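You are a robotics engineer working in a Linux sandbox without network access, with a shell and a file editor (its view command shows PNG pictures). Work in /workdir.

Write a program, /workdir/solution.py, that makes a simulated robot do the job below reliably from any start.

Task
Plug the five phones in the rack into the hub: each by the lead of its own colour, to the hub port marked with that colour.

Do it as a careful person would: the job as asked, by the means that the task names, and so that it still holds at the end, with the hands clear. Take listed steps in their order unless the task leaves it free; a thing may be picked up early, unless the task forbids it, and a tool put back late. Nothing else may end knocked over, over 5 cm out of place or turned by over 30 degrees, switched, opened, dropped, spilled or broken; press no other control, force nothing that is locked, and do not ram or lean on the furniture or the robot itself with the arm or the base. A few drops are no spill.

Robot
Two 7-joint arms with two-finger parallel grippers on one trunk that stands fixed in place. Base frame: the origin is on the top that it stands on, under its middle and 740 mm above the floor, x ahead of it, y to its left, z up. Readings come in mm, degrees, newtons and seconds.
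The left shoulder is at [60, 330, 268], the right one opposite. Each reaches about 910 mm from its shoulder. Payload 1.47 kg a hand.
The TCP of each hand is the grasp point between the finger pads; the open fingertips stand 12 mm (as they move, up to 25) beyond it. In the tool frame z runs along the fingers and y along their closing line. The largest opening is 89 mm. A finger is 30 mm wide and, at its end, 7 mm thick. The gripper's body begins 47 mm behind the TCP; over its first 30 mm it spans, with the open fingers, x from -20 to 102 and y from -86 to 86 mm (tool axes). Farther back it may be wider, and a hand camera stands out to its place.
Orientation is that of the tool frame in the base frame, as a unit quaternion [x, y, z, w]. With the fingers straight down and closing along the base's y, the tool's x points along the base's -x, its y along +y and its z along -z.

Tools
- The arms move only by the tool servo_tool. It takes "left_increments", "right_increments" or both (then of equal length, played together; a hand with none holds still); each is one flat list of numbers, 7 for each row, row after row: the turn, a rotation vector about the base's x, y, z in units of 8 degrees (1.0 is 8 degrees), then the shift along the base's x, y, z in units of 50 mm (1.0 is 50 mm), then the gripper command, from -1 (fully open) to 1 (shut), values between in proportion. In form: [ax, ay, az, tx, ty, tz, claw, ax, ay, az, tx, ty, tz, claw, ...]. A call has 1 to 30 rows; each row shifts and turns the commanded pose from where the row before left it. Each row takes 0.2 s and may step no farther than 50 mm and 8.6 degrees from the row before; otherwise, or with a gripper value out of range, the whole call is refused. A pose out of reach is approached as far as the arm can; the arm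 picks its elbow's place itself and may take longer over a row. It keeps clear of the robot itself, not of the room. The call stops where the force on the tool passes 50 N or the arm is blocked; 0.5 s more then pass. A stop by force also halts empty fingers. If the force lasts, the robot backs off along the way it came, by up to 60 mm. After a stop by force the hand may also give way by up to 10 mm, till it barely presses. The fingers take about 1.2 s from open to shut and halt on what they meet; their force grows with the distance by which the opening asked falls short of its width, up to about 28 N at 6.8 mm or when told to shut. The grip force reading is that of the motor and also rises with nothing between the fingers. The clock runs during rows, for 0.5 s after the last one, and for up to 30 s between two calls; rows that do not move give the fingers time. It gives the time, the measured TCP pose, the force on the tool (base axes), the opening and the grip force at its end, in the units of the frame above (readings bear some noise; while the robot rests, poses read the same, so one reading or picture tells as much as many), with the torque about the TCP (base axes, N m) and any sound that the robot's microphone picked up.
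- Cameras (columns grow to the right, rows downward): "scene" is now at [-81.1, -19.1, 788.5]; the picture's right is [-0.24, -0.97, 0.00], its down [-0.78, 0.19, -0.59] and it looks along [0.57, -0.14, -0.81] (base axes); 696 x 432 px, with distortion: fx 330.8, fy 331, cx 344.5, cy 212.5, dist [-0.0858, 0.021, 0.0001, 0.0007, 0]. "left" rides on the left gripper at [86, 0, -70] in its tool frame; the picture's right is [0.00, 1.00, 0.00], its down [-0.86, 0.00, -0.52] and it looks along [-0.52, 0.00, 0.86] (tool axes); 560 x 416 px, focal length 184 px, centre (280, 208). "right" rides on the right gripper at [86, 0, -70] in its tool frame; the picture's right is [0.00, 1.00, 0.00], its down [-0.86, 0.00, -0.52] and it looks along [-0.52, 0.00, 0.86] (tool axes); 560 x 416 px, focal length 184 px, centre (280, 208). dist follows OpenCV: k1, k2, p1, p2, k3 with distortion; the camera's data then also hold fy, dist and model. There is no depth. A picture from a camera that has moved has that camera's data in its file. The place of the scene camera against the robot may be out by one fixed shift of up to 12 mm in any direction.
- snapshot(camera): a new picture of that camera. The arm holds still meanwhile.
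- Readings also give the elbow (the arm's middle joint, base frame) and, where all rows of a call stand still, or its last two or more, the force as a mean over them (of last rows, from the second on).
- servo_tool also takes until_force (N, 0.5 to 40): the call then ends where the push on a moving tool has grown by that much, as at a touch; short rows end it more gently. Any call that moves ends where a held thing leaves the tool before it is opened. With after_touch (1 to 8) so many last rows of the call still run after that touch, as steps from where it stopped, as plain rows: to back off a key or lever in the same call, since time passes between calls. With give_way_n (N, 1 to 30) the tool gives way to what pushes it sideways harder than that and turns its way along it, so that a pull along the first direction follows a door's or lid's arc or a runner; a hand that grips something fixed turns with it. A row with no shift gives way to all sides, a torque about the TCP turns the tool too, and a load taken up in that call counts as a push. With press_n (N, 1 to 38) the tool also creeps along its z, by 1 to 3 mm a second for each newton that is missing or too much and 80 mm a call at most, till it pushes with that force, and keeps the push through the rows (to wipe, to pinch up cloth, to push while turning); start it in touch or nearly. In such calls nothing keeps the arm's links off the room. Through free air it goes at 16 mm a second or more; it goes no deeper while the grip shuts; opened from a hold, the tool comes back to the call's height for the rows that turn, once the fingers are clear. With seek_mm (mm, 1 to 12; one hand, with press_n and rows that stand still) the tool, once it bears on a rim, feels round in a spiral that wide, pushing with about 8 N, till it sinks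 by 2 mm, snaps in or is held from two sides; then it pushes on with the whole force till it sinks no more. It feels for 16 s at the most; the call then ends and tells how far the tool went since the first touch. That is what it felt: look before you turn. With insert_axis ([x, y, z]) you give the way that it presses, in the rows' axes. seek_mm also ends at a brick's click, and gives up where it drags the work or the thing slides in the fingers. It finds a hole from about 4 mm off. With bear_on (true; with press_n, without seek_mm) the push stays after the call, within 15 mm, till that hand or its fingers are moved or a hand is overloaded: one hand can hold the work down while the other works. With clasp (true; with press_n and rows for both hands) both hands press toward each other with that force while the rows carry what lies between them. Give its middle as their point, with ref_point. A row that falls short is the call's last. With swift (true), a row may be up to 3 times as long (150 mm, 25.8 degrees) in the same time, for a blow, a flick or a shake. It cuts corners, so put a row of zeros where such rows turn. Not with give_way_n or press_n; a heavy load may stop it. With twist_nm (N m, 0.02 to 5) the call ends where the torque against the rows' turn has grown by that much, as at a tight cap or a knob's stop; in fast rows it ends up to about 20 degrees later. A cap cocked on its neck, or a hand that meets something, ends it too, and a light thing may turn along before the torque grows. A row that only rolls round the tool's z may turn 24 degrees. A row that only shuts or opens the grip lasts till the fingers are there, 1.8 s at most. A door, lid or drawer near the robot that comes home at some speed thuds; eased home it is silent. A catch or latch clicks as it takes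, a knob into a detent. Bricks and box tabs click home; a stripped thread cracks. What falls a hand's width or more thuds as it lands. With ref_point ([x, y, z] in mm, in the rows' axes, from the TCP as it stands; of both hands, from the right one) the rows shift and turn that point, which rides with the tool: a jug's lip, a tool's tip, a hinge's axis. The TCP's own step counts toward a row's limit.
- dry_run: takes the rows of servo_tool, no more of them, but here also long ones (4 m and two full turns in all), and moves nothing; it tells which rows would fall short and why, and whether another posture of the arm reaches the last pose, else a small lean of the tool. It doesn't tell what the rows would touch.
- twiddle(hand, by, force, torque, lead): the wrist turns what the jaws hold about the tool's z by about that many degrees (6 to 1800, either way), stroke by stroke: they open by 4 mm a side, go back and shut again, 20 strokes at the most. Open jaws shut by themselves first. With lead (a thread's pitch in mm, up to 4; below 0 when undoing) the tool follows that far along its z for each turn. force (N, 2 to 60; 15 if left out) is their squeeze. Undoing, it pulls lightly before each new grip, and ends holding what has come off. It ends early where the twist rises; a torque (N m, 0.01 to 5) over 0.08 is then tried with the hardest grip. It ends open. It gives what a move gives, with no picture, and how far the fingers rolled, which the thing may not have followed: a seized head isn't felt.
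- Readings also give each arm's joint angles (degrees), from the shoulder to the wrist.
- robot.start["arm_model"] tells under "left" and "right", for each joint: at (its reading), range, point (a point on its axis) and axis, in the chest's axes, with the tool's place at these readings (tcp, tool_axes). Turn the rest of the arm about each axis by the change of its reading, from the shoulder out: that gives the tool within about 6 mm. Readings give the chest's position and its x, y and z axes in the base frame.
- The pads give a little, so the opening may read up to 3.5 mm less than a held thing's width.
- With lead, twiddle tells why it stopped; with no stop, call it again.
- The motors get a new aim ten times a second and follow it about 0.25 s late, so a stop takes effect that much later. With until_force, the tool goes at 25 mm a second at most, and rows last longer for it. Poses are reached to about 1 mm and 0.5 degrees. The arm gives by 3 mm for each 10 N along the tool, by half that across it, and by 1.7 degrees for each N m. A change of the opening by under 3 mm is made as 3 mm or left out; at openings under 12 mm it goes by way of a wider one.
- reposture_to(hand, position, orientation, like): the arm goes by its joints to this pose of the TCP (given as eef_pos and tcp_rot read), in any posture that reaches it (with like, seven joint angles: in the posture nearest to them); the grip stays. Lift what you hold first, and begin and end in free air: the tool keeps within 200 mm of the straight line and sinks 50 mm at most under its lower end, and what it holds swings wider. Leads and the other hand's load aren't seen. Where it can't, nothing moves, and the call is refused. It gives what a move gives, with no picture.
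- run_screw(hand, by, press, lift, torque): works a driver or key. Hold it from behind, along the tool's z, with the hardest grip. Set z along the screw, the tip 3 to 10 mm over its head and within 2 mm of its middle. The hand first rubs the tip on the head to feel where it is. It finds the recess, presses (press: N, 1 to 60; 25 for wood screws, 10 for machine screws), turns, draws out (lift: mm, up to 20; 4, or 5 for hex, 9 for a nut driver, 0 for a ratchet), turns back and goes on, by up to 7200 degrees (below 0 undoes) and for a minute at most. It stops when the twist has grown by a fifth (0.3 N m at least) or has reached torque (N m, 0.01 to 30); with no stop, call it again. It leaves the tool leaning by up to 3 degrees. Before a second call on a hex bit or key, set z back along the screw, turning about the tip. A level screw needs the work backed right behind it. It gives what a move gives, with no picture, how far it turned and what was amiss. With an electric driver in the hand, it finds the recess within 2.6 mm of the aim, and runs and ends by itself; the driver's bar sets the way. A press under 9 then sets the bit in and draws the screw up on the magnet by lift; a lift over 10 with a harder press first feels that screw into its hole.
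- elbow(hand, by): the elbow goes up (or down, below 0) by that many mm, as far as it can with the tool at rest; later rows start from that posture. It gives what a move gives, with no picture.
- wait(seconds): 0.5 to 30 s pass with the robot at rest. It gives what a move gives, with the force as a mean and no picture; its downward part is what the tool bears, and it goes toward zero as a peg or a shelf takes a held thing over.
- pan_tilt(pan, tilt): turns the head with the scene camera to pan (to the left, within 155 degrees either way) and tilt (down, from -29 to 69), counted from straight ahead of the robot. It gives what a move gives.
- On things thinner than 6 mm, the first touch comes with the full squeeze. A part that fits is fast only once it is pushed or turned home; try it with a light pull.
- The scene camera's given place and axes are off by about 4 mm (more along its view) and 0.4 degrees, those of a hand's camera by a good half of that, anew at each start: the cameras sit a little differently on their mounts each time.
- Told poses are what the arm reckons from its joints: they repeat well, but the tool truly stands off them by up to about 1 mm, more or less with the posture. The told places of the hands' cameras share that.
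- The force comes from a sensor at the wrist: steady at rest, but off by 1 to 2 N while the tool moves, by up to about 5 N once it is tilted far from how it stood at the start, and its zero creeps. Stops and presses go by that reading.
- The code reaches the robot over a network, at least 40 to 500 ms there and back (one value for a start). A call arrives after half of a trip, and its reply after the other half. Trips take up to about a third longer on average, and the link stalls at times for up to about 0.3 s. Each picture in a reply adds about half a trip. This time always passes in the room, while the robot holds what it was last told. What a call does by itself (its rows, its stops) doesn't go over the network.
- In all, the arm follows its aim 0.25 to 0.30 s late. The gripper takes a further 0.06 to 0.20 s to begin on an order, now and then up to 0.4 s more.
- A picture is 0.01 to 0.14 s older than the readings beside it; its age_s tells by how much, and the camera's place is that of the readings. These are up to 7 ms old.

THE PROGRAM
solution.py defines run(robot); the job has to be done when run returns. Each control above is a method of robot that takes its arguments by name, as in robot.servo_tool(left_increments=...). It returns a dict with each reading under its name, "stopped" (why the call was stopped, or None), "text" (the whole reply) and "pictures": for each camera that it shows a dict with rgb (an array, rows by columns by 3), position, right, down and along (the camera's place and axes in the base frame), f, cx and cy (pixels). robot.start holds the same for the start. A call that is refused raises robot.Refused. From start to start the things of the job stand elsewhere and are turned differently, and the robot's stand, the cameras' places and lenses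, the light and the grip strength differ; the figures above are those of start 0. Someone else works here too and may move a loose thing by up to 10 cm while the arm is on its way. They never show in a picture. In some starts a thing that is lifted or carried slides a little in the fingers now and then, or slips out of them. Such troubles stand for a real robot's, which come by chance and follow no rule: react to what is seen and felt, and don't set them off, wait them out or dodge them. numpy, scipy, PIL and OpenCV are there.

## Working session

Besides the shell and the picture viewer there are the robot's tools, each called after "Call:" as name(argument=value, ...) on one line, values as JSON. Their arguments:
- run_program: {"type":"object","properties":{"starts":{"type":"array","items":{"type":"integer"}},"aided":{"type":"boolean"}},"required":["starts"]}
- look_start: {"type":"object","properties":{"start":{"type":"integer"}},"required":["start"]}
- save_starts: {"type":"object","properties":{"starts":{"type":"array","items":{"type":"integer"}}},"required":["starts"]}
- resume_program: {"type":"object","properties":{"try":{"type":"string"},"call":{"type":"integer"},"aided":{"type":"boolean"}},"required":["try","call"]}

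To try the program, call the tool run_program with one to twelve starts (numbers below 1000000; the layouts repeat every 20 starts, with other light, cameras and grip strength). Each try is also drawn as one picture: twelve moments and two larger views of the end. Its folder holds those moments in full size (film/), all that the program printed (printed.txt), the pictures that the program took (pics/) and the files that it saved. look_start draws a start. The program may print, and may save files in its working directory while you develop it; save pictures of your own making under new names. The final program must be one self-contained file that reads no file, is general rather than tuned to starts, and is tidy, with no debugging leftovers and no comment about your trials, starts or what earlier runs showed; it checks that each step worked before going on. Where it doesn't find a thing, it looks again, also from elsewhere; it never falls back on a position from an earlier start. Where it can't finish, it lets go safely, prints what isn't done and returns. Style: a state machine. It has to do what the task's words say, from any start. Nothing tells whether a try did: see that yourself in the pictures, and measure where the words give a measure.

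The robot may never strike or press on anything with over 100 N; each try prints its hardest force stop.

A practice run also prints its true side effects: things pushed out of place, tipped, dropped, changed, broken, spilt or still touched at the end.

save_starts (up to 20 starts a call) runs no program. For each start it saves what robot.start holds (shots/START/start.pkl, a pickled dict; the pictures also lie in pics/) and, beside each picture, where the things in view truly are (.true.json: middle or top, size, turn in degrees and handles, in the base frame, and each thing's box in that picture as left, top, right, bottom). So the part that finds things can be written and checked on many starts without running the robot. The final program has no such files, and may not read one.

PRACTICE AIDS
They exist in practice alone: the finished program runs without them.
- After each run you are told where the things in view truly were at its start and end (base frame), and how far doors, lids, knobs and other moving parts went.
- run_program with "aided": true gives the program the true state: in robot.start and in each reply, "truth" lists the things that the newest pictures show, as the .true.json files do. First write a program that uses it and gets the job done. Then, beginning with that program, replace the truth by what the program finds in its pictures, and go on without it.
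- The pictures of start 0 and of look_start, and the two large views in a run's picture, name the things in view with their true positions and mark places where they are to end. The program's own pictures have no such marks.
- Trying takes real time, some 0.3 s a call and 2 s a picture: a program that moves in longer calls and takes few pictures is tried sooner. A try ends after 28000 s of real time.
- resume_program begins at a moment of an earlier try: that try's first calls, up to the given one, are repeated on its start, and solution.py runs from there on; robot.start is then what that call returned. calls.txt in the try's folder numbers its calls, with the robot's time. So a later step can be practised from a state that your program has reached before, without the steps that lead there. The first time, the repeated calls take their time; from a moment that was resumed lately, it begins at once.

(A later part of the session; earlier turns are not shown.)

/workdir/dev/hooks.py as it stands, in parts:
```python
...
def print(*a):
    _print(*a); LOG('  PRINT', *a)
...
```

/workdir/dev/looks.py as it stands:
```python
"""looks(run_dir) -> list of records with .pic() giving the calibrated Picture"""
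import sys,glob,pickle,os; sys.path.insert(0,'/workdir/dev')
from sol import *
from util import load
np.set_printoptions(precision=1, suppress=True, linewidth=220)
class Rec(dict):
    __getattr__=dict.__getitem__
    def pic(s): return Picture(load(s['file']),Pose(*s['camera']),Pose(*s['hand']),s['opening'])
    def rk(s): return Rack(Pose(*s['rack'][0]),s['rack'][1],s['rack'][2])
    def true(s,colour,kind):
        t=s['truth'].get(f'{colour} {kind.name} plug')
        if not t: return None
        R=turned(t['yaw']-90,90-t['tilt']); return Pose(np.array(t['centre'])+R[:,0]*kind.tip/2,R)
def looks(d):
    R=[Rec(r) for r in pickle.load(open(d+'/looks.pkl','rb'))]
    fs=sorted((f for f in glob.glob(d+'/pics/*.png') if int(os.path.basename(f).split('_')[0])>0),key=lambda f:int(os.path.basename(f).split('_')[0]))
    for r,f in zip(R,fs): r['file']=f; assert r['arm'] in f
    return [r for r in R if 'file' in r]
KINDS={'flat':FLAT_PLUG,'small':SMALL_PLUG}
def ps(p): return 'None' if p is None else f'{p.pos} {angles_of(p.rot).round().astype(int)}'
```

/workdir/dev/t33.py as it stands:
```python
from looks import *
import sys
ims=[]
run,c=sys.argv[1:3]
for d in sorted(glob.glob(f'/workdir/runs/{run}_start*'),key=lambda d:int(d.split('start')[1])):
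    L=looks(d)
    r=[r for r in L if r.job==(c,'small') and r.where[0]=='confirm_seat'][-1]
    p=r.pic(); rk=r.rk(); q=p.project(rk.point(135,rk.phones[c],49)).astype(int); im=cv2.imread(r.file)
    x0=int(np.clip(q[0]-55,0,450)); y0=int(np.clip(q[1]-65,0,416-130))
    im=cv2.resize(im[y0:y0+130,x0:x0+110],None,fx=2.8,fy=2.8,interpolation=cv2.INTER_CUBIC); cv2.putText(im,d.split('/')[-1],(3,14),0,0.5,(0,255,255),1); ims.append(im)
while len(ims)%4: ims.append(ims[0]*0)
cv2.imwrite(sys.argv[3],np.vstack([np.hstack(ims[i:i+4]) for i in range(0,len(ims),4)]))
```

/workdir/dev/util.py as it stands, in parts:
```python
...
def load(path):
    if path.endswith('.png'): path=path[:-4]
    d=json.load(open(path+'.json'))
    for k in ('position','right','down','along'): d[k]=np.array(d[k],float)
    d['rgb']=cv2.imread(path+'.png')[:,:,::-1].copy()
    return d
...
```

Call:
run_program(starts=[20,22,23,26,27,28,31,32,33,34,36,38], aided=true)

```text
start 20: the program ran to its end; ended at 689 s after 542 calls; force stops 0; side effects: none; picture: runs/025_start20/film.png
truly, at the start (base frame, mm): green lead middle [516.0, -419.0, 7.0]; green flat plug middle [374.0, -432.0, 9.0], turned 96.0 degrees; green small plug middle [657.0, -405.0, 9.0], turned -85.0 degrees; red lead middle [501.0, -382.0, 7.0]; red flat plug middle [644.0, -368.0, 9.0], turned -85.0 degrees; red small plug middle [360.0, -395.0, 9.0], turned 95.0 degrees; purple lead middle [508.0, -343.0, 7.0]; purple flat plug middle [365.0, -357.0, 9.0], turned 96.0 degrees; purple small plug middle [649.0, -330.0, 9.0], turned -85.0 degrees; blue lead middle [492.0, -306.0, 7.0]; blue flat plug middle [634.0, -293.0, 9.0], turned -85.0 degrees; blue small plug middle [351.0, -320.0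, 9.0], turned 95.0 degrees; yellow lead middle [498.0, -268.0, 7.0]; yellow flat plug middle [355.0, -281.0, 9.0], turned 96.0 degrees; yellow small plug middle [639.0, -254.0, 9.0], turned -85.0 degrees; flashing hub middle [334.0, 61.0, 86.0], turned 95.0 degrees
truly, at the end (base frame, mm): green lead middle [471.0, 145.0, 44.0]; green flat plug middle [367.0, 168.0, 88.0], turned 96.0 degrees; green small plug middle [456.0, 71.0, 49.0], turned 96.0 degrees; red lead middle [484.0, -23.0, 56.0]; red flat plug middle [380.0, 12.0, 88.0], turned 95.0 degrees; red small plug middle [471.0, -105.0, 49.0], turned 95.0 degrees; purple lead middle [469.0, 168.0, 56.0]; purple flat plug middle [371.0, 116.0, 88.0], turned 94.0 degrees; purple small plug middle [442.0, 246.0, 49.0], turned 95.0 degrees; blue lead middle [477.0, 92.0, 46.0]; blue flat plug middle [375.0, 64.0, 88.0], turned 93.0 degrees; blue small plug middle [449.0, 159.0, 49.0], turned 94.0 degrees; yellow lead middle [482.0, 3.0, 45.0]; yellow flat plug middle [384.0, -39.0, 88.0], turned 96.0 degrees; yellow small plug middle [464.0, -17.0, 49.0], turned 95.0 degrees; blue staff t-shirt middle [127.0, 552.0, 44.0], its own corners (two of the hem, then the upper outer ends) [[135.0, 458.0, 3.0], [108.0, 562.0, 2.0], [256.0, 471.0, 12.0], [68.0, 483.0, 1.0]], the middle of its top edge [159.0, 662.0, 4.0], 12% lying open
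All five phones are plugged into the hub.
real 2231 cpu 19 sim 689 calls 542 probes 14

start 22: the program ran to its end; ended at 756 s after 530 calls; force stops 0; side effects: none; picture: runs/025_start22/film.png
truly, at the start (base frame, mm): green lead middle [439.0, -373.0, 7.0]; green flat plug middle [296.0, -363.0, 9.0], turned 86.0 degrees; green small plug middle [580.0, -384.0, 9.0], turned -94.0 degrees; red lead middle [430.0, -335.0, 7.0]; red flat plug middle [573.0, -345.0, 9.0], turned -94.0 degrees; red small plug middle [289.0, -324.0, 9.0], turned 86.0 degrees; purple lead middle [444.0, -298.0, 7.0]; purple flat plug middle [301.0, -287.0, 9.0], turned 86.0 degrees; purple small plug middle [585.0, -308.0, 9.0], turned -94.0 degrees; blue lead middle [434.0, -259.0, 7.0]; blue flat plug middle [577.0, -269.0, 9.0], turned -94.0 degrees; blue small plug middle [293.0, -248.0, 9.0], turned 86.0 degrees; yellow lead middle [447.0, -222.0, 7.0]; yellow flat plug middle [304.0, -211.0, 9.0], turned 86.0 degrees; yellow small plug middle [588.0, -232.0, 9.0], turned -94.0 degrees; cased phone middle [362.0, -52.0, 49.0], turned 83.0 degrees
truly, at the end (base frame, mm): green lead middle [495.0, 182.0, 44.0]; green flat plug middle [397.0, 226.0, 88.0], turned 85.0 degrees; green small plug middle [465.0, 113.0, 49.0], turned 85.0 degrees; red lead middle [473.0, 16.0, 56.0]; red flat plug middle [378.0, 71.0, 88.0], turned 84.0 degrees; red small plug middle [444.0, -62.0, 49.0], turned 83.0 degrees; purple lead middle [497.0, 205.0, 56.0]; purple flat plug middle [391.0, 174.0, 88.0], turned 82.0 degrees; purple small plug middle [486.0, 288.0, 49.0], turned 83.0 degrees; blue lead middle [490.0, 128.0, 46.0]; blue flat plug middle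 [385.0, 122.0, 88.0], turned 79.0 degrees; blue small plug middle [476.0, 200.0, 49.0], turned 83.0 degrees; yellow lead middle [476.0, 41.0, 45.0]; yellow flat plug middle [372.0, 20.0, 88.0], turned 84.0 degrees; yellow small plug middle [454.0, 25.0, 49.0], turned 83.0 degrees; cased phone middle [403.0, 298.0, 49.0], turned 83.0 degrees
All five phones are plugged into the hub.
real 2310 cpu 21 sim 755 calls 530 probes 12

start 23: the program ran to its end; ended at 717 s after 503 calls; force stops 0; side effects: none; picture: runs/025_start23/film.png
truly, at the start (base frame, mm): green lead middle [502.0, -433.0, 7.0]; green flat plug middle [359.0, -434.0, 9.0], turned 90.0 degrees; green small plug middle [643.0, -432.0, 9.0], turned -90.0 degrees; red lead middle [490.0, -395.0, 7.0]; red flat plug middle [634.0, -394.0, 9.0], turned -90.0 degrees; red small plug middle [349.0, -396.0, 9.0], turned 90.0 degrees; purple lead middle [501.0, -357.0, 7.0]; purple flat plug middle [357.0, -358.0, 9.0], turned 90.0 degrees; purple small plug middle [642.0, -356.0, 9.0], turned -90.0 degrees; blue lead middle [488.0, -319.0, 7.0]; blue flat plug middle [631.0, -318.0, 9.0], turned -90.0 degrees; blue small plug middle [346.0, -320.0, 9.0], turned 90.0 degrees; yellow lead middle [498.0, -281.0, 7.0]; yellow flat plug middle [354.0, -282.0, 9.0], turned 90.0 degrees; yellow small plug middle [639.0, -280.0, 9.0], turned -90.0 degrees; flashing hub middle [386.0, 58.0, 86.0], turned 88.0 degrees
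truly, at the end (base frame, mm): green lead middle [532.0, 125.0, 44.0]; green flat plug middle [432.0, 160.0, 88.0], turned 89.0 degrees; green small plug middle [509.0, 53.0, 49.0], turned 89.0 degrees; red lead middle [525.0, -43.0, 56.0]; red flat plug middle [426.0, 4.0, 88.0], turned 88.0 degrees; red small plug middle [502.0, -123.0, 49.0], turned 88.0 degrees; purple lead middle [533.0, 147.0, 56.0]; purple flat plug middle [430.0, 108.0, 88.0], turned 86.0 degrees; purple small plug middle [515.0, 229.0, 49.0], turned 88.0 degrees; blue lead middle [536.0, 72.0, 51.0]; blue flat plug middle [428.0, 56.0, 88.0], turned 87.0 degrees; blue small plug middle [512.0, 141.0, 49.0], turned 87.0 degrees; yellow lead middle [526.0, -17.0, 45.0]; yellow flat plug middle [424.0, -48.0, 88.0], turned 89.0 degrees; yellow small plug middle [506.0, -35.0, 49.0], turned 88.0 degrees; blue staff t-shirt middle [127.0, 552.0, 44.0], its own corners (two of the hem, then the upper outer ends) [[135.0, 458.0, 3.0], [108.0, 562.0, 2.0], [256.0, 471.0, 12.0], [68.0, 483.0, 1.0]], the middle of its top edge [159.0, 662.0, 4.0], 12% lying open
All five phones are plugged into the hub.
real 2186 cpu 21 sim 717 calls 503 probes 11

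start 26: the program ran to its end; ended at 939 s after 645 calls; force stops 0; side effects: none; picture: runs/025_start26/film.png
truly, at the start (base frame, mm): green lead middle [468.0, -418.0, 7.0]; green flat plug middle [325.0, -409.0, 9.0], turned 87.0 degrees; green small plug middle [610.0, -427.0, 9.0], turned -94.0 degrees; red lead middle [459.0, -379.0, 7.0]; red flat plug middle [602.0, -388.0, 9.0], turned -94.0 degrees; red small plug middle [318.0, -371.0, 9.0], turned 86.0 degrees; purple lead middle [473.0, -342.0, 7.0]; purple flat plug middle [329.0, -333.0, 9.0], turned 87.0 degrees; purple small plug middle [613.0, -351.0, 9.0], turned -94.0 degrees; blue lead middle [462.0, -303.0, 7.0]; blue flat plug middle [605.0, -312.0, 9.0], turned -94.0 degrees; blue small plug middle [321.0, -295.0, 9.0], turned 86.0 degrees; yellow lead middle [474.0, -266.0, 7.0]; yellow flat plug middle [331.0, -257.0, 9.0], turned 87.0 degrees; yellow small plug middle [615.0, -275.0, 9.0], turned -94.0 degrees; flashing hub middle [365.0, 60.0, 86.0], turned 88.0 degrees
truly, at the end (base frame, mm): green lead middle [509.0, 129.0, 44.0]; green flat plug middle [409.0, 163.0, 88.0], turned 90.0 degrees; green small plug middle [487.0, 57.0, 49.0], turned 91.0 degrees; red lead middle [503.0, -39.0, 56.0]; red flat plug middle [404.0, 7.0, 88.0], turned 90.0 degrees; red small plug middle [481.0, -119.0, 49.0], turned 88.0 degrees; purple lead middle [510.0, 151.0, 56.0]; purple flat plug middle [407.0, 111.0, 88.0], turned 87.0 degrees; purple small plug middle [492.0, 233.0, 49.0], turned 89.0 degrees; blue lead middle [510.0, 75.0, 45.0]; blue flat plug middle [406.0, 59.0, 88.0], turned 86.0 degrees; blue small plug middle [489.0, 144.0, 49.0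], turned 86.0 degrees; yellow lead middle [504.0, -13.0, 45.0]; yellow flat plug middle [402.0, -45.0, 88.0], turned 90.0 degrees; yellow small plug middle [484.0, -32.0, 49.0], turned 88.0 degrees; blue staff t-shirt middle [127.0, 552.0, 44.0], its own corners (two of the hem, then the upper outer ends) [[135.0, 458.0, 3.0], [108.0, 562.0, 2.0], [256.0, 471.0, 12.0], [68.0, 483.0, 1.0]], the middle of its top edge [159.0, 662.0, 4.0], 12% lying open
All five phones are plugged into the hub.
real 2945 cpu 21 sim 939 calls 645 probes 25

start 27: the program ran to its end; ended at 662 s after 497 calls; force stops 0; side effects: none; picture: runs/025_start27/film.png
truly, at the start (base frame, mm): green lead middle [464.0, -453.0, 7.0]; green flat plug middle [321.0, -449.0, 9.0], turned 88.0 degrees; green small plug middle [606.0, -457.0, 9.0], turned -92.0 degrees; red lead middle [454.0, -414.0, 7.0]; red flat plug middle [597.0, -419.0, 9.0], turned -92.0 degrees; red small plug middle [312.0, -410.0, 9.0], turned 88.0 degrees; purple lead middle [466.0, -377.0, 7.0]; purple flat plug middle [322.0, -373.0, 9.0], turned 88.0 degrees; purple small plug middle [607.0, -381.0, 9.0], turned -92.0 degrees; blue lead middle [454.0, -338.0, 7.0]; blue flat plug middle [597.0, -343.0, 9.0], turned -92.0 degrees; blue small plug middle [313.0, -334.0, 9.0], turned 88.0 degrees; yellow lead middle [465.0, -301.0, 7.0]; yellow flat plug middle [322.0, -297.0, 9.0], turned 88.0 degrees; yellow small plug middle [606.0, -305.0, 9.0], turned -92.0 degrees; flashing hub middle [357.0, 27.0, 86.0], turned 88.0 degrees
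truly, at the end (base frame, mm): green lead middle [503.0, 95.0, 44.0]; green flat plug middle [402.0, 130.0, 88.0], turned 89.0 degrees; green small plug middle [480.0, 23.0, 49.0], turned 89.0 degrees; red lead middle [497.0, -73.0, 56.0]; red flat plug middle [397.0, -26.0, 88.0], turned 89.0 degrees; red small plug middle [474.0, -153.0, 49.0], turned 89.0 degrees; purple lead middle [504.0, 118.0, 56.0]; purple flat plug middle [401.0, 77.0, 88.0], turned 87.0 degrees; purple small plug middle [486.0, 199.0, 49.0], turned 88.0 degrees; blue lead middle [504.0, 41.0, 45.0]; blue flat plug middle [399.0, 25.0, 88.0], turned 86.0 degrees; blue small plug middle [483.0, 111.0, 49.0], turned 88.0 degrees; yellow lead middle [496.0, -46.0, 44.0]; yellow flat plug middle [395.0, -78.0, 88.0], turned 89.0 degrees; yellow small plug middle [477.0, -64.0, 49.0], turned 88.0 degrees; blue staff t-shirt middle [77.0, 502.0, 44.0], its own corners (two of the hem, then the upper outer ends) [[85.0, 408.0, 3.0], [58.0, 512.0, 2.0], [206.0, 421.0, 12.0], [18.0, 433.0, 1.0]], the middle of its top edge [109.0, 612.0, 4.0], 12% lying open
All five phones are plugged into the hub.
real 2096 cpu 21 sim 661 calls 497 probes 10

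start 28: the program ran to its end; ended at 646 s after 503 calls; force stops 0; side effects: none; picture: runs/025_start28/film.png
truly, at the start (base frame, mm): green lead middle [507.0, -421.0, 7.0]; green flat plug middle [364.0, -418.0, 9.0], turned 89.0 degrees; green small plug middle [649.0, -424.0, 9.0], turned -91.0 degrees; red lead middle [496.0, -382.0, 7.0]; red flat plug middle [640.0, -385.0, 9.0], turned -91.0 degrees; red small plug middle [355.0, -380.0, 9.0], turned 89.0 degrees; purple lead middle [508.0, -345.0, 7.0]; purple flat plug middle [364.0, -342.0, 9.0], turned 89.0 degrees; purple small plug middle [649.0, -348.0, 9.0], turned -91.0 degrees; blue lead middle [496.0, -306.0, 7.0]; blue flat plug middle [639.0, -309.0, 9.0], turned -91.0 degrees; blue small plug middle [354.0, -304.0, 9.0], turned 89.0 degrees; yellow lead middle [506.0, -269.0, 7.0]; yellow flat plug middle [363.0, -266.0, 9.0], turned 89.0 degrees; yellow small plug middle [648.0, -271.0, 9.0], turned -91.0 degrees; flashing hub middle [404.0, 90.0, 86.0], turned 88.0 degrees
truly, at the end (base frame, mm): green lead middle [549.0, 157.0, 44.0]; green flat plug middle [448.0, 192.0, 88.0], turned 89.0 degrees; green small plug middle [527.0, 86.0, 49.0], turned 89.0 degrees; red lead middle [543.0, -9.0, 56.0]; red flat plug middle [443.0, 36.0, 88.0], turned 89.0 degrees; red small plug middle [521.0, -90.0, 49.0], turned 89.0 degrees; purple lead middle [550.0, 180.0, 56.0]; purple flat plug middle [447.0, 140.0, 88.0], turned 87.0 degrees; purple small plug middle [532.0, 262.0, 49.0], turned 89.0 degrees; blue lead middle [553.0, 105.0, 51.0]; blue flat plug middle [445.0, 88.0, 88.0], turned 87.0 degrees; blue small plug middle [529.0, 174.0, 49.0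], turned 88.0 degrees; yellow lead middle [542.0, 19.0, 51.0]; yellow flat plug middle [442.0, -16.0, 88.0], turned 89.0 degrees; yellow small plug middle [523.0, -2.0, 49.0], turned 88.0 degrees; blue staff t-shirt middle [127.0, 552.0, 44.0], its own corners (two of the hem, then the upper outer ends) [[135.0, 458.0, 3.0], [108.0, 562.0, 2.0], [256.0, 471.0, 12.0], [68.0, 483.0, 1.0]], the middle of its top edge [159.0, 662.0, 4.0], 12% lying open
All five phones are plugged into the hub.
real 2025 cpu 20 sim 645 calls 503 probes 10

start 31: the program ran to its end; ended at 858 s after 516 calls; force stops 0; side effects: none; picture: runs/025_start31/film.png
truly, at the start (base frame, mm): green lead middle [480.0, -412.0, 7.0]; green flat plug middle [337.0, -400.0, 9.0], turned 85.0 degrees; green small plug middle [621.0, -424.0, 9.0], turned -95.0 degrees; red lead middle [471.0, -373.0, 7.0]; red flat plug middle [614.0, -385.0, 9.0], turned -95.0 degrees; red small plug middle [331.0, -362.0, 9.0], turned 85.0 degrees; purple lead middle [486.0, -336.0, 7.0]; purple flat plug middle [342.0, -325.0, 9.0], turned 85.0 degrees; purple small plug middle [626.0, -348.0, 9.0], turned -95.0 degrees; blue lead middle [476.0, -297.0, 7.0]; blue flat plug middle [619.0, -309.0, 9.0], turned -95.0 degrees; blue small plug middle [335.0, -286.0, 9.0], turned 85.0 degrees; yellow lead middle [489.0, -260.0, 7.0]; yellow flat plug middle [346.0, -249.0, 9.0], turned 85.0 degrees; yellow small plug middle [629.0, -272.0, 9.0], turned -95.0 degrees; flashing hub middle [345.0, 58.0, 86.0], turned 102.0 degrees
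truly, at the end (base frame, mm): green lead middle [471.0, 158.0, 44.0]; green flat plug middle [365.0, 169.0, 88.0], turned 103.0 degrees; green small plug middle [465.0, 83.0, 49.0], turned 103.0 degrees; red lead middle [504.0, -7.0, 55.0]; red flat plug middle [396.0, 16.0, 88.0], turned 103.0 degrees; red small plug middle [501.0, -90.0, 49.0], turned 101.0 degrees; purple lead middle [467.0, 180.0, 56.0]; purple flat plug middle [375.0, 117.0, 88.0], turned 100.0 degrees; purple small plug middle [430.0, 255.0, 49.0], turned 102.0 degrees; blue lead middle [484.0, 106.0, 46.0]; blue flat plug middle [386.0, 66.0, 88.0], turned 100.0 degrees; blue small plug middle [448.0, 169.0, 49.0], turned 101.0 degrees; yellow lead middle [498.0, 19.0, 44.0]; yellow flat plug middle [407.0, -35.0, 88.0], turned 102.0 degrees; yellow small plug middle [483.0, -3.0, 49.0], turned 102.0 degrees; blue staff t-shirt middle [127.0, 552.0, 44.0], its own corners (two of the hem, then the upper outer ends) [[135.0, 458.0, 3.0], [108.0, 562.0, 2.0], [256.0, 471.0, 12.0], [68.0, 483.0, 1.0]], the middle of its top edge [159.0, 662.0, 4.0], 12% lying open
All five phones are plugged into the hub.
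real 2484 cpu 20 sim 857 calls 516 probes 12

start 32: the program ran to its end; ended at 793 s after 599 calls; force stops 0; side effects: none; picture: runs/025_start32/film.png
truly, at the start (base frame, mm): green lead middle [436.0, -375.0, 7.0]; green flat plug middle [293.0, -375.0, 9.0], turned 90.0 degrees; green small plug middle [577.0, -375.0, 9.0], turned -90.0 degrees; red lead middle [424.0, -337.0, 7.0]; red flat plug middle [568.0, -337.0, 9.0], turned -90.0 degrees; red small plug middle [283.0, -336.0, 9.0], turned 90.0 degrees; purple lead middle [435.0, -299.0, 7.0]; purple flat plug middle [292.0, -299.0, 9.0], turned 90.0 degrees; purple small plug middle [577.0, -299.0, 9.0], turned -90.0 degrees; blue lead middle [423.0, -261.0, 7.0]; blue flat plug middle [566.0, -261.0, 9.0], turned -90.0 degrees; blue small plug middle [281.0, -260.0, 9.0], turned 90.0 degrees; yellow lead middle [433.0, -223.0, 7.0]; yellow flat plug middle [289.0, -222.0, 9.0], turned 90.0 degrees; yellow small plug middle [574.0, -223.0, 9.0], turned -90.0 degrees; flashing hub middle [374.0, 87.0, 86.0], turned 94.0 degrees
truly, at the end (base frame, mm): green lead middle [512.0, 169.0, 44.0]; green flat plug middle [409.0, 193.0, 88.0], turned 95.0 degrees; green small plug middle [496.0, 95.0, 49.0], turned 95.0 degrees; red lead middle [522.0, 2.0, 55.0]; red flat plug middle [419.0, 38.0, 88.0], turned 95.0 degrees; purple lead middle [510.0, 191.0, 56.0]; purple flat plug middle [412.0, 141.0, 88.0], turned 92.0 degrees; purple small plug middle [485.0, 271.0, 49.0], turned 94.0 degrees; blue lead middle [518.0, 115.0, 45.0]; blue flat plug middle [416.0, 89.0, 88.0], turned 90.0 degrees; blue small plug middle [491.0, 183.0, 49.0], turned 93.0 degrees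; yellow lead middle [519.0, 26.0, 43.0]; yellow flat plug middle [422.0, -14.0, 88.0], turned 95.0 degrees; yellow small plug middle [502.0, 6.0, 49.0], turned 94.0 degrees; cased phone middle [401.0, 265.0, 49.0], turned 94.0 degrees; lead mat middle [429.0, -299.0, 3.0], turned 90.0 degrees
All five phones are plugged into the hub.
real 2512 cpu 20 sim 793 calls 599 probes 18

start 33: the program ran to its end; ended at 790 s after 533 calls; force stops 0; side effects: none; picture: runs/025_start33/film.png
truly, at the start (base frame, mm): green lead middle [430.0, -377.0, 7.0]; green flat plug middle [287.0, -375.0, 9.0], turned 89.0 degrees; green small plug middle [572.0, -379.0, 9.0], turned -91.0 degrees; red lead middle [419.0, -339.0, 7.0]; red flat plug middle [563.0, -341.0, 9.0], turned -91.0 degrees; red small plug middle [278.0, -337.0, 9.0], turned 89.0 degrees; purple lead middle [431.0, -301.0, 7.0]; purple flat plug middle [287.0, -299.0, 9.0], turned 89.0 degrees; purple small plug middle [572.0, -303.0, 9.0], turned -91.0 degrees; blue lead middle [418.0, -263.0, 7.0]; blue flat plug middle [562.0, -265.0, 9.0], turned -91.0 degrees; blue small plug middle [277.0, -261.0, 9.0], turned 89.0 degrees; yellow lead middle [429.0, -225.0, 7.0]; yellow flat plug middle [285.0, -223.0, 9.0], turned 89.0 degrees; yellow small plug middle [570.0, -227.0, 9.0], turned -91.0 degrees; flashing hub middle [364.0, 122.0, 86.0], turned 95.0 degrees
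truly, at the end (base frame, mm): green lead middle [501.0, 206.0, 44.0]; green flat plug middle [396.0, 229.0, 88.0], turned 96.0 degrees; green small plug middle [486.0, 132.0, 49.0], turned 97.0 degrees; red lead middle [514.0, 39.0, 55.0]; red flat plug middle [409.0, 73.0, 88.0], turned 96.0 degrees; red small plug middle [500.0, -44.0, 49.0], turned 95.0 degrees; purple lead middle [498.0, 228.0, 56.0]; purple flat plug middle [400.0, 177.0, 88.0], turned 94.0 degrees; purple small plug middle [471.0, 307.0, 49.0], turned 95.0 degrees; blue lead middle [511.0, 153.0, 50.0]; blue flat plug middle [406.0, 124.0, 88.0], turned 91.0 degrees; blue small plug middle [478.0, 219.0, 49.0], turned 94.0 degrees; yellow lead middle [510.0, 63.0, 44.0]; yellow flat plug middle [413.0, 21.0, 88.0], turned 95.0 degrees; yellow small plug middle [493.0, 43.0, 49.0], turned 94.0 degrees; cased phone middle [388.0, 300.0, 49.0], turned 95.0 degrees
All five phones are plugged into the hub.
real 2409 cpu 20 sim 789 calls 533 probes 11

start 34: the program ran to its end; ended at 674 s after 508 calls; force stops 0; side effects: none; picture: runs/025_start34/film.png
truly, at the start (base frame, mm): green lead middle [435.0, -474.0, 7.0]; green flat plug middle [292.0, -472.0, 9.0], turned 89.0 degrees; green small plug middle [577.0, -477.0, 9.0], turned -91.0 degrees; red lead middle [424.0, -436.0, 7.0]; red flat plug middle [568.0, -439.0, 9.0], turned -91.0 degrees; red small plug middle [283.0, -433.0, 9.0], turned 89.0 degrees; purple lead middle [436.0, -398.0, 7.0]; purple flat plug middle [292.0, -396.0, 9.0], turned 89.0 degrees; purple small plug middle [577.0, -401.0, 9.0], turned -91.0 degrees; blue lead middle [424.0, -360.0, 7.0]; blue flat plug middle [567.0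, -362.0, 9.0], turned -91.0 degrees; blue small plug middle [282.0, -357.0, 9.0], turned 89.0 degrees; yellow lead middle [434.0, -322.0, 7.0]; yellow flat plug middle [291.0, -320.0, 9.0], turned 89.0 degrees; yellow small plug middle [576.0, -325.0, 9.0], turned -91.0 degrees; flashing hub middle [298.0, 10.0, 86.0], turned 104.0 degrees
truly, at the end (base frame, mm): green lead middle [419.0, 115.0, 44.0]; green flat plug middle [313.0, 121.0, 88.0], turned 105.0 degrees; green small plug middle [417.0, 40.0, 49.0], turned 105.0 degrees; red lead middle [459.0, -48.0, 55.0]; red flat plug middle [351.0, -30.0, 88.0], turned 104.0 degrees; red small plug middle [459.0, -131.0, 49.0], turned 103.0 degrees; purple lead middle [414.0, 137.0, 56.0]; purple flat plug middle [326.0, 71.0, 88.0], turned 103.0 degrees; purple small plug middle [374.0, 211.0, 49.0], turned 105.0 degrees; blue lead middle [434.0, 64.0, 46.0]; blue flat plug middle [338.0, 20.0, 88.0], turned 103.0 degrees; blue small plug middle [396.0, 125.0, 49.0], turned 104.0 degrees; yellow lead middle [451.0, -23.0, 44.0]; yellow flat plug middle [363.0, -81.0, 88.0], turned 104.0 degrees; yellow small plug middle [438.0, -46.0, 49.0], turned 104.0 degrees; lead mat middle [430.0, -398.0, 3.0], turned 89.0 degrees
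All five phones are plugged into the hub.
real 2122 cpu 20 sim 673 calls 508 probes 10

start 36: the program ran to its end; ended at 792 s after 500 calls; force stops 0; side effects: none; picture: runs/025_start36/film.png
truly, at the start (base frame, mm): green lead middle [445.0, -368.0, 7.0]; green flat plug middle [302.0, -371.0, 9.0], turned 91.0 degrees; green small plug middle [586.0, -365.0, 9.0], turned -89.0 degrees; red lead middle [432.0, -330.0, 7.0]; red flat plug middle [576.0, -327.0, 9.0], turned -89.0 degrees; red small plug middle [291.0, -333.0, 9.0], turned 91.0 degrees; purple lead middle [443.0, -292.0, 7.0]; purple flat plug middle [299.0, -295.0, 9.0], turned 91.0 degrees; purple small plug middle [584.0, -289.0, 9.0], turned -89.0 degrees; blue lead middle [429.0, -254.0, 7.0]; blue flat plug middle [572.0, -251.0, 9.0], turned -89.0 degrees; blue small plug middle [287.0, -257.0, 9.0], turned 91.0 degrees; yellow lead middle [438.0, -216.0, 7.0]; yellow flat plug middle [294.0, -219.0, 9.0], turned 91.0 degrees; yellow small plug middle [579.0, -213.0, 9.0], turned -89.0 degrees; cased phone middle [430.0, -40.0, 49.0], turned 101.0 degrees
truly, at the end (base frame, mm): green lead middle [486.0, 224.0, 44.0]; green flat plug middle [380.0, 236.0, 88.0], turned 102.0 degrees; green small plug middle [479.0, 149.0, 49.0], turned 103.0 degrees; red lead middle [516.0, 57.0, 56.0]; red flat plug middle [409.0, 82.0, 88.0], turned 101.0 degrees; red small plug middle [511.0, -25.0, 49.0], turned 100.0 degrees; purple lead middle [482.0, 246.0, 56.0]; purple flat plug middle [390.0, 184.0, 88.0], turned 100.0 degrees; purple small plug middle [447.0, 321.0, 49.0], turned 101.0 degrees; blue lead middle [498.0, 171.0, 46.0]; blue flat plug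 middle [399.0, 133.0, 88.0], turned 100.0 degrees; blue small plug middle [463.0, 234.0, 49.0], turned 100.0 degrees; yellow lead middle [510.0, 83.0, 44.0]; yellow flat plug middle [418.0, 31.0, 88.0], turned 102.0 degrees; yellow small plug middle [495.0, 61.0, 49.0], turned 100.0 degrees; cased phone middle [364.0, 306.0, 49.0], turned 101.0 degrees
All five phones are plugged into the hub.
real 2314 cpu 19 sim 791 calls 500 probes 10

start 38: the program ran to its end; ended at 758 s after 514 calls; force stops 0; side effects: none; picture: runs/025_start38/film.png
truly, at the start (base frame, mm): green lead middle [497.0, -456.0, 7.0]; green flat plug middle [354.0, -452.0, 9.0], turned 88.0 degrees; green small plug middle [638.0, -460.0, 9.0], turned -92.0 degrees; red lead middle [486.0, -418.0, 7.0]; red flat plug middle [630.0, -422.0, 9.0], turned -92.0 degrees; red small plug middle [345.0, -413.0, 9.0], turned 88.0 degrees; purple lead middle [498.0, -380.0, 7.0]; purple flat plug middle [355.0, -376.0, 9.0], turned 88.0 degrees; purple small plug middle [640.0, -384.0, 9.0], turned -92.0 degrees; blue lead middle [487.0, -341.0, 7.0]; blue flat plug middle [630.0, -346.0, 9.0], turned -92.0 degrees; blue small plug middle [345.0, -337.0, 9.0], turned 88.0 degrees; yellow lead middle [498.0, -304.0, 7.0]; yellow flat plug middle [354.0, -300.0, 9.0], turned 88.0 degrees; yellow small plug middle [639.0, -308.0, 9.0], turned -92.0 degrees; flashing hub middle [363.0, 34.0, 86.0], turned 99.0 degrees
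truly, at the end (base frame, mm): green lead middle [494.0, 131.0, 51.0]; green flat plug middle [389.0, 143.0, 88.0], turned 101.0 degrees; green small plug middle [485.0, 53.0, 49.0], turned 101.0 degrees; red lead middle [518.0, -39.0, 56.0]; red flat plug middle [412.0, -12.0, 88.0], turned 99.0 degrees; red small plug middle [511.0, -122.0, 49.0], turned 99.0 degrees; purple lead middle [491.0, 150.0, 56.0]; purple flat plug middle [397.0, 91.0, 88.0], turned 97.0 degrees; purple small plug middle [458.0, 226.0, 49.0], turned 99.0 degrees; blue lead middle [505.0, 75.0, 46.0]; blue flat plug middle [405.0, 39.0, 88.0], turned 96.0 degrees; blue small plug middle [471.0, 139.0, 49.0], turned 98.0 degrees; yellow lead middle [514.0, -14.0, 44.0]; yellow flat plug middle [420.0, -63.0, 88.0], turned 101.0 degrees; yellow small plug middle [498.0, -35.0, 49.0], turned 99.0 degrees; blue staff t-shirt middle [127.0, 502.0, 44.0], its own corners (two of the hem, then the upper outer ends) [[135.0, 408.0, 3.0], [108.0, 512.0, 2.0], [256.0, 421.0, 12.0], [68.0, 433.0, 1.0]], the middle of its top edge [159.0, 612.0, 4.0], 12% lying open
All five phones are plugged into the hub.
real 2375 cpu 21 sim 757 calls 514 probes 13
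```

```bash
cd /workdir && cp -r dev/src dev/src_025 && python dev/summ.py 025 && python dev/events.py 025; cd dev; python t33.py 025 blue /tmp/a.png; grep -h -A14 "PUSH.*small" ../runs/025_start26/log.txt | grep -E "PUSH|probe|socket" | cut -c1-210 | head -40
```

```text
025_start20 689s gf:18 gs:19 bf:16 bs:19 pf:16 ps:14 yf:13 ys:15(x5,15) rf:14 rs:17 | rack [(333.8, 60.6, 4.72)] [(332.5, 60.7, 4.47)]
025_start22 756s gf:16 gs:14 bf:18(x3,18) bs:15 pf:14 ps:15 yf:16 ys:13 rf:14 rs:15 | rack [(343.2, 127.2, -6.68)] [(341.8, 128.4, -7.4)]
025_start23 717s gf:14 gs:14 bf:15 bs:15 pf:15 ps:14 yf:13 ys:17(x2,17) rf:15 rs:16 | rack [(385.8, 57.1, -2.21)] [(385.2, 57.3, -2.2)]
025_start26 939s gf:15 gs:16(x2,16) bf:18 bs:14(x2,14) pf:17 ps:15(x2,15) yf:14 ys:20(x7,20) rf:15 rs:16(x7,16) | rack [(365.8, 59.7, -1.59)] [(362.5, 61.0, -2.21)]
025_start27 662s gf:15 gs:15 bf:15 bs:16 pf:15 ps:20 yf:15 ys:21 rf:14 rs:15 | rack [(357.1, 27.0, -1.64)] [(356.7, 27.8, -2.03)]
025_start28 646s gf:14 gs:16 bf:15 bs:15 pf:14 ps:15 yf:16 ys:15 rf:15 rs:18 | rack [(403.1, 89.4, -1.75)] [(402.5, 89.7, -1.79)]
025_start31 858s gf:18 gs:14 bf:17 bs:14 pf:13 ps:16 yf:17 ys:15 rf:16(x2,16) rs:16(x2,16) | rack [(344.5, 58.2, 11.86)] [(344.0, 58.5, 11.27)]
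025_start32 793s gf:14 gs:14 bf:30(x4,30) bs:14 pf:16 ps:16(x2,16) yf:20 ys:19(x4,19) rf:24 rs:16(x2,16) | rack [(374.5, 86.8, 3.85)] [(373.5, 87.5, 3.35)]
025_start33 790s gf:17 gs:19 bf:18 bs:16 pf:14 ps:18 yf:14 ys:16(x2,16) rf:29 rs:14 | rack [(363.3, 121.4, 4.71)] [(362.9, 121.7, 4.98)]
025_start34 674s gf:13 gs:15 bf:15 bs:15 pf:23 ps:16 yf:16 ys:14 rf:15 rs:21 | rack [(297.7, 10.4, 13.78)] [(296.4, 11.1, 13.75)]
025_start36 792s gf:15 gs:14 bf:14 bs:16 pf:15 ps:13 yf:27 ys:15 rf:14 rs:17 | rack [(358.3, 125.6, 10.7)] [(357.5, 124.9, 10.45)]
025_start38 757s gf:14 gs:15 bf:16 bs:15 pf:15 ps:14 yf:15 ys:15(x2,15) rf:14 rs:19(x3,19) | rack [(363.4, 33.5, 8.54)] [(362.2, 33.7, 8.4)]
025_start20 
025_start22 
025_start23 
025_start26 
025_start27 
025_start28 
025_start31 
025_start32 
025_start33 
025_start34 
025_start36 
025_start38 
[99 164s] PUSH green small r [530.1  52.6  69.4] [41 38 -3 90  4 54 38]
[109 177s]    probe [-0.2 -0.6] False touch [-2.9 -0.4 -0.9] end [-3.1 -0.2 -0.6] rest [ 1.7  0.1 -0.7] F 0.9:0 -1.0:0 -2.8:2 -2.9:4 -3.0:7 -3.1:10
[121 190s]    probe [0.9 0.2] True touch [-2.5 -0.   0.7] end [-9.3  1.2  0.4] rest [ 1.  -0.2 -0.9] F -2.5:3 -2.8:5 -3.0:8 -3.4:9 -3.6:13 -5.2:13 -5.7:15 -6.6:16 -9.3:13
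[202 323s] PUSH blue small l [530.5 143.5  69.8] [ 54  25 -35 117  21  46   4]
[213 336s]    probe [ 0.3 -0.1] False touch [-2.1  0.8  0.1] end [-2.9  0.3  1.1] rest [ 1.5 -0.9 -0.8] F 0.1:0 -1.3:2 -2.1:4 -2.6:8 -2.7:10 -2.9:14
[225 350s]    probe [-0.9 -0.2] True touch [-1.8 -1.  -0.4] end [-8.7 -0.7  0. ] rest [0.2 0.3 1.7] F -1.8:3 -2.6:5 -3.1:6 -4.3:8 -4.5:10 -6.1:12 -7.4:12 -8.7:14
[306 483s] PUSH purple small l [534.8 233.8  70.1] [  9  17   3 123  -1  42  10]
[317 497s]    probe [ 0.4 -0.8] False touch [-2.9  0.3 -0.6] end [-3.1  0.8  0.6] rest [ 3.5 -0.5 -1.1] F 0.2:-0 -1.2:-0 -2.5:2 -2.9:5 -3.0:9 -3.1:12
[329 510s]    probe [-1.3 -0.5] True touch [-3.7 -1.   0.1] end [-10.   -1.6   1.9] rest [ 4.5 -0.9 -2.7] F -2.7:1 -3.7:3 -3.9:6 -5.1:9 -5.7:10 -8.6:9 -9.5:10 -9.6:13 -10.0:15
[407 630s] PUSH yellow small r [526.9 -37.2  70.6] [ 54  29 -25 108  16  46  23]
[419 645s]    probe [ 0.1 -1.2] False touch [-3.7 -0.   0.2] end [-3.9 -0.5  0.9] rest [ 2.7  0.4 -0.8] F -0.1:0 -1.0:-0 -3.2:0 -3.7:3 -3.8:5 -3.8:9 -3.9:12
[427 654s]    probe [-1.8 -0.1] False touch [-3.3 -1.7  0.6] end [-4.  -2.3  2.1] rest [ 1.8  0.3 -1.3] F -3.3:3 -3.4:4 -3.4:7 -3.7:10 -4.0:14
[437 666s]    probe [ 1.3 -0.1] False touch [-3.7  1.7  0.2] end [-4.1  1.4  0.7] rest [ 1.   0.2 -1. ] F -3.6:1 -3.7:4 -3.8:6 -3.9:10 -4.0:11 -4.1:14
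[444 674s]    probe [-0.5 -1.5] False touch [-4.  -0.5 -1. ] end [-3.9 -0.4 -0.4] rest [ 1.1  0.  -0.7] F -3.9:1 -4.0:7 -4.1:8 -3.9:11
[454 685s]    probe [ 1.3 -2.2] False touch [-3.7  1.6 -1.1] end [-4.   1.5 -0.5] rest [ 1.2  0.2 -0.6] F -3.6:2 -3.7:6 -3.8:9 -4.0:12
[465 697s]    probe [-2.6 -0.7] False touch [-3.8 -2.3 -0.8] end [-4.2 -2.6 -0.1] rest [ 3.3  0.6 -1. ] F -3.5:2 -3.8:5 -3.8:7 -4.1:12 -4.2:14
[482 716s]    probe [ 3.9 -0.1] True touch [-3.7  3.2  0.5] end [-11.1   4.    1.2] rest [ 1.7  1.9 -0.6] F -3.7:3 -4.2:5 -4.2:8 -4.3:10 -4.9:14 -6.6:14 -6.9:16 -7.0:17 -7.1:20 -9.4:19 -11.1:20
[563 839s] PUSH red small r [ 524.4 -124.5   69.2] [ 63  28 -42 116  26  48   7]
[574 853s]    probe [-0.5 -0.7] False touch [-3.7 -0.1 -0.4] end [-4.  -0.2  0.2] rest [ 2.9 -0.   0.7] F -0.4:-0 -1.7:-0 -3.2:2 -3.7:5 -3.8:8 -4.0:11
[581 861s]    probe [ 1.5 -0.3] False touch [-3.7  1.   0.1] end [-3.7  0.5  0.9] rest [ 1.2 -0.5  0.2] F -3.7:2 -3.7:6 -3.6:8 -3.7:11
[591 872s]    probe [-0.9  0.3] False touch [-3.8 -1.5  0.6] end [-4.  -1.5  1.5] rest [ 1.4 -0.2  0. ] F -3.6:2 -3.8:6 -3.9:8 -4.0:12
[600 883s]    probe [ 2.9 -0.2] False touch [-4.   2.   0.7] end [-4.9  2.5  2. ] rest [ 3.8  0.6 -1.6] F -4.0:3 -4.4:6 -4.6:8 -4.8:12 -4.9:15
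[610 894s]    probe [-0.1  1. ] False touch [-3.8 -0.4  1.3] end [-4.2 -0.1  2.3] rest [ 2.5 -0.  -1. ] F -3.8:4 -4.0:6 -4.1:9 -4.2:13
[620 905s]    probe [-2.6 -1. ] False touch [-3.9 -2.1 -0.1] end [-4.3 -2.3  0.5] rest [ 3.2  0.1 -1.1] F -3.8:2 -3.9:7 -3.9:9 -4.1:12 -4.3:15
[632 919s]    probe [ 2.2 -1.2] True touch [-4.9  2.3 -0.5] end [-11.3   3.2   0.7] rest [ 1.4 -0.3 -1.6] F -4.4:1 -4.9:4 -5.0:7 -6.2:8 -7.0:11 -7.8:12 -10.4:9 -11.1:12 -11.3:16
```

View /tmp/a.png

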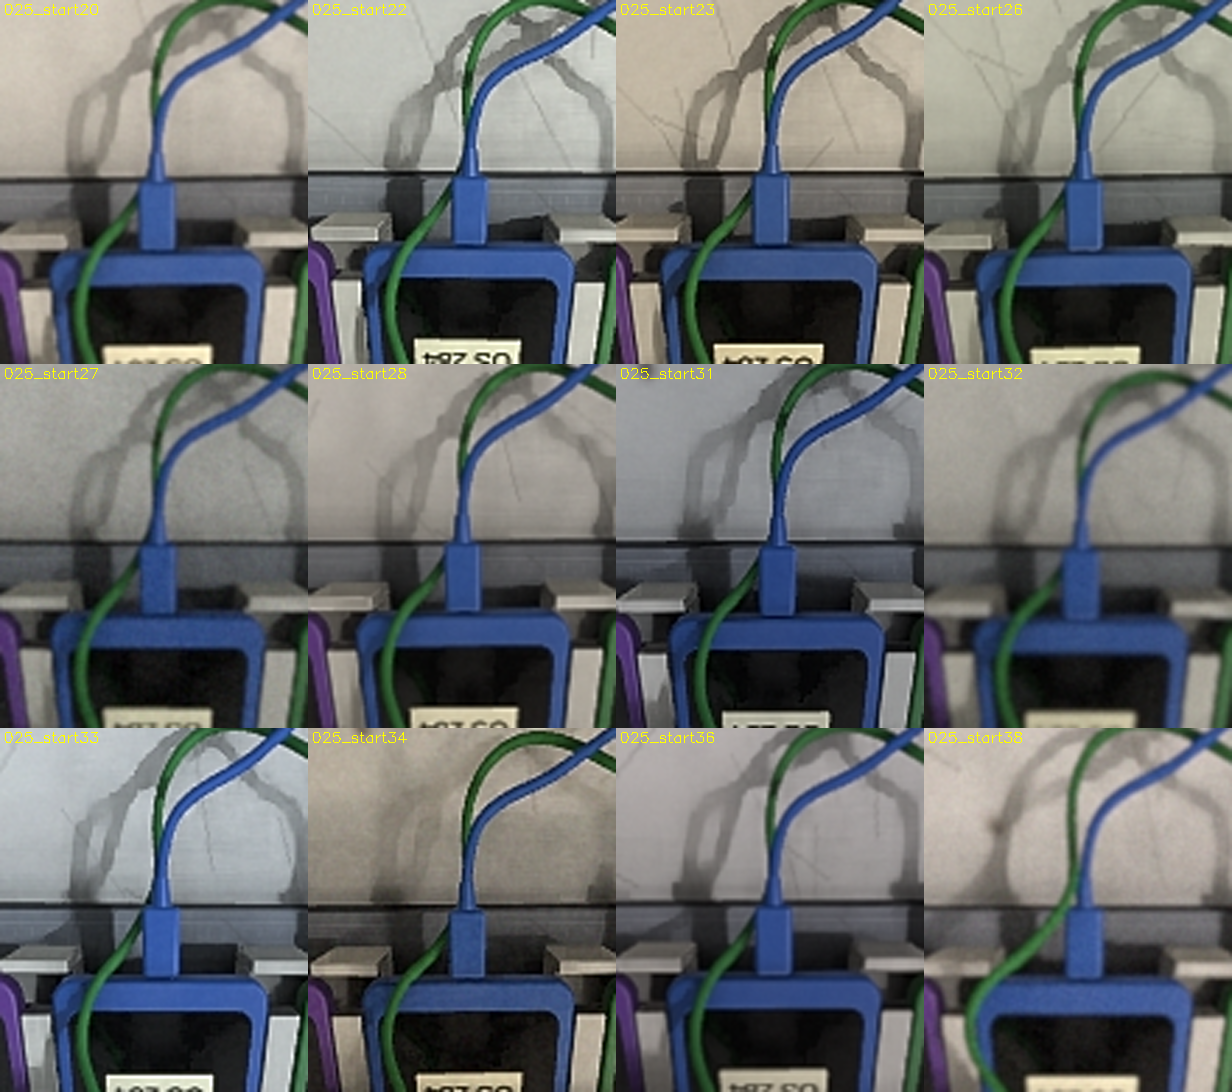

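```bash
cd /workdir && cat > dev/t35.py <<'E'
from looks import *
import sys
np.set_printoptions(precision=2, suppress=True, linewidth=220)
for a in sys.argv[1:]:
    d,c,k=a.split(':')
    for p in pickle.load(open(f'/workdir/runs/{d}/presses.pkl','rb')):
        if p['job']==(c,k):
            print(d,p['job'],p['ok'],'nose',p['nose'])
            tr=p['tr']
            for x in tr[::2] if len(tr)>12 else tr[[0,len(tr)//2,-1]]: print('   p',x[:3].round(1),'F',x[3:6].round(1),'M',x[6:9],'att',x[9:12].round(1),x[12])
E
cd dev; python t35.py 025_start32:blue:flat 025_start33:red:flat 025_start36:yellow:flat 025_start28:green:flat | cut -c1-140; for s in 32:blue 33:red 36:yellow; do grep -A8 "CARRY ${s#*:} flat" ../runs/025_start${s%:*}/log.txt | grep inhand; done
```

```text
025_start32 ('blue', 'flat') False nose [-29.53  -0.   -21.79]
   p [ 0.1  0.2 -0.4] F [-0.  -0.2 -0.2] M [ 0.03 -0.01  0.  ] att [-0.1  0.   0.1] 16.0
   p [-1.6 -0.5  0. ] F [ 5.1  0.8 -2.3] M [ 0.01 -0.16 -0.05] att [ 0.  -0.4 -0.3] 16.0
   p [-1.6 -0.5  0.1] F [10.4  0.8 -1. ] M [ 0.02 -0.26 -0.07] att [ 0.1 -0.7 -0.3] 16.0
025_start32 ('blue', 'flat') False nose [-29.53  -0.   -21.79]
   p [-1.6  0.6 -0.1] F [ 2.1 -0.1 -0.2] M [ 0.03 -0.02  0.01] att [ 0.2 -0.2 -0.3] 16.0
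   p [-4.2 -0.4 -1.9] F [11.6  0.  -1.3] M [ 0.   -0.26  0.01] att [ 0.2 -0.8 -0.7] 16.0
   p [-4.8 -1.  -1.4] F [25.1  1.9 -2. ] M [ 0.02 -0.56  0.01] att [ 0.5 -1.9 -1.1] 16.0
025_start32 ('blue', 'flat') False nose [-29.53  -0.   -21.79]
   p [-2.1  0.6  0.6] F [ 2.9  0.1 -0.8] M [ 0.01 -0.06 -0.02] att [ 0.2 -0.3  0.1] 16.0
   p [-2.2  0.2  0.9] F [ 9.1  2.  -2.3] M [ 0.05 -0.22 -0.11] att [ 0.3 -0.8 -0.3] 16.0
   p [-2.3  0.3  0.9] F [11.1  1.3 -1.2] M [ 0.01 -0.23 -0.06] att [ 0.3 -0.9 -0.3] 16.0
025_start32 ('blue', 'flat') True nose [-29.53  -0.   -21.79]
   p [-2.4  0.6 -0.7] F [ 1.7 -0.7  0. ] M [0.   0.01 0.02] att [ 0.1 -0.2 -0.3] 16.0
   p [-4.  -0.3 -1.4] F [ 6.3  0.6 -1.6] M [ 0.02 -0.15 -0.01] att [ 0.2 -0.4 -0.4] 16.0
   p [-4.3 -0.3 -1.5] F [10.2 -0.1 -1.1] M [-0.01 -0.22  0.03] att [ 0.  -0.7 -0.4] 16.0
   p [-4.6 -0.5 -1.2] F [15.4  1.7 -2. ] M [ 0.02 -0.38 -0.01] att [ 0.2 -1.1 -0.7] 16.0
   p [-5.9 -0.6 -1.1] F [19.5  1.4 -1.7] M [-0.   -0.48  0.01] att [ 0.2 -1.6 -0.8] 16.0
   p [-6.4 -1.  -0.9] F [22.7  1.4 -1.6] M [-0.05 -0.57  0.01] att [ 0.2 -1.8 -0.9] 16.0
   p [-7.2 -0.9 -0.5] F [26.6  0.4 -1.3] M [-0.05 -0.64  0.04] att [ 0.2 -2.2 -1.1] 16.0
   p [-8.2 -1.4 -0.4] F [29.7 -0.  -1. ] M [-0.1  -0.74  0.03] att [ 0.4 -2.5 -1.2] 16.0
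   p [-11.5  -1.2   0.1] F [28.6 -1.5  1. ] M [ 0.06 -0.75  0.04] att [ 0.4 -2.5 -1.1] 16.0
025_start33 ('red', 'flat') True nose [-28.19  -0.   -21.26]
   p [ 0.1 -0.2 -1. ] F [-0.3  0.1 -0.2] M [-0.   -0.04  0.  ] att [-0.   0.  -0.1] 16.0
   p [-2.3 -0.5  0. ] F [3.2 0.1 0.1] M [-0.08 -0.08  0.  ] att [-0.1 -0.2 -0.2] 16.0
   p [-3.7 -1.2  0. ] F [ 7.2  1.  -1. ] M [ 0.01 -0.22 -0.02] att [ 0.1 -0.5 -0.4] 16.0
   p [-4.2 -1.3  0.2] F [11.2  0.1 -0.9] M [-0.01 -0.32  0.01] att [-0.1 -0.9 -0.5] 16.0
   p [-4.9 -1.4  0.3] F [16.4  1.5 -1.8] M [-0.04 -0.45  0.  ] att [ 0.2 -1.4 -0.8] 16.0
   p [-5.9 -1.4  0.8] F [20.   0.7 -1.5] M [-0.04 -0.57  0.02] att [ 0.1 -1.6 -0.8] 16.0
   p [-7.2 -1.6  0.8] F [23.3  0.7 -2.3] M [-0.02 -0.66 -0.05] att [ 0.2 -1.9 -0.9] 16.0
   p [-9.3 -1.6  1.1] F [25.8  1.  -1.5] M [-0.09 -0.78  0.05] att [ 0.3 -2.2 -0.7] 16.0
   p [-10.8  -1.8   1.4] F [28.7  1.1 -0.4] M [ 0.   -0.86  0.  ] att [ 0.6 -2.4 -1. ] 16.0
025_start36 ('yellow', 'flat') True nose [-28.7    0.   -21.75]
   p [-0.1 -0.1 -0.5] F [ 0.1 -0.2 -0.1] M [ 0.02  0.02 -0.01] att [ 0.   0.1 -0. ] 16.0
   p [-2.7 -0.4 -0.1] F [ 4.1  0.2 -0.3] M [ 0.03 -0.08 -0.01] att [ 0.1 -0.1 -0.2] 16.0
   p [-3.8 -0.  -0.2] F [ 7.5  0.4 -1. ] M [ 0.07 -0.22 -0.02] att [ 0.  -0.3  0.1] 16.0
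   p [-5.3 -0.1  0.2] F [11.4  0.1 -1. ] M [ 0.07 -0.29 -0.01] att [ 0.1 -0.7  0.1] 16.0
   p [-6.8 -0.2  0.1] F [14.7  0.7 -0.8] M [ 0.02 -0.35 -0.02] att [ 0.2 -0.9 -0.2] 16.0
   p [-7.1 -0.2  0.3] F [19.7 -0.3 -1.2] M [ 0.04 -0.47  0.  ] att [ 0.3 -1.4 -0.4] 16.0
   p [-7.3 -0.4  1. ] F [26.6  1.7 -2.9] M [ 0.04 -0.66 -0.04] att [ 0.4 -2.  -0.5] 16.0
025_start28 ('green', 'flat') True nose [-29.31  -0.   -21.73]
   p [-0.3 -0.2 -1.1] F [-0.3 -0.   0. ] M [ 0.   -0.04  0.02] att [0.2 0.2 0.2] 16.0
   p [-2.8  0.3 -1.5] F [ 1.7 -0.2 -0.7] M [ 0.   -0.11  0.02] att [ 0.2 -0.1  0.1] 16.0
   p [-4.2  0.2 -1.6] F [ 4.6 -0.4 -1. ] M [ 0.   -0.12  0.02] att [ 0.2 -0.2  0.1] 16.0
   p [-5.9 -0.  -1.2] F [ 7.3  1.6 -0.7] M [ 0.02 -0.2  -0.03] att [ 0.3 -0.4 -0.1] 16.0
   p [-6.8 -0.  -1.3] F [10.5  1.2  0.2] M [ 0.04 -0.23 -0.02] att [ 0.3 -0.6 -0.3] 16.0
   p [-11.2   0.2  -1.2] F [ 9.7  1.  -0.7] M [ 0.02 -0.26  0.02] att [ 0.3 -0.6 -0.1] 16.0
   p [-11.3   0.1  -1.1] F [14.4  1.6  0.1] M [ 0.03 -0.31  0.11] att [ 0.3 -0.9 -0.2] 16.0
[145 219s]    inhand [ -7.7  -0.  -21.9] [0 1 0] true [ -7.2  -0.2 -23.2] [  0 -10   0] 16.0
[453 681s]    inhand [ -6.8   0.  -21.2] [0 0 0] true [ -6.    0.1 -24. ] [ 0 -6  0] 16.0
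[332 545s]    inhand [ -7.5   0.  -21.6] [ 0 -1  0] true [ -7.3  -0.4 -21.1] [0 0 0] 16.0
```

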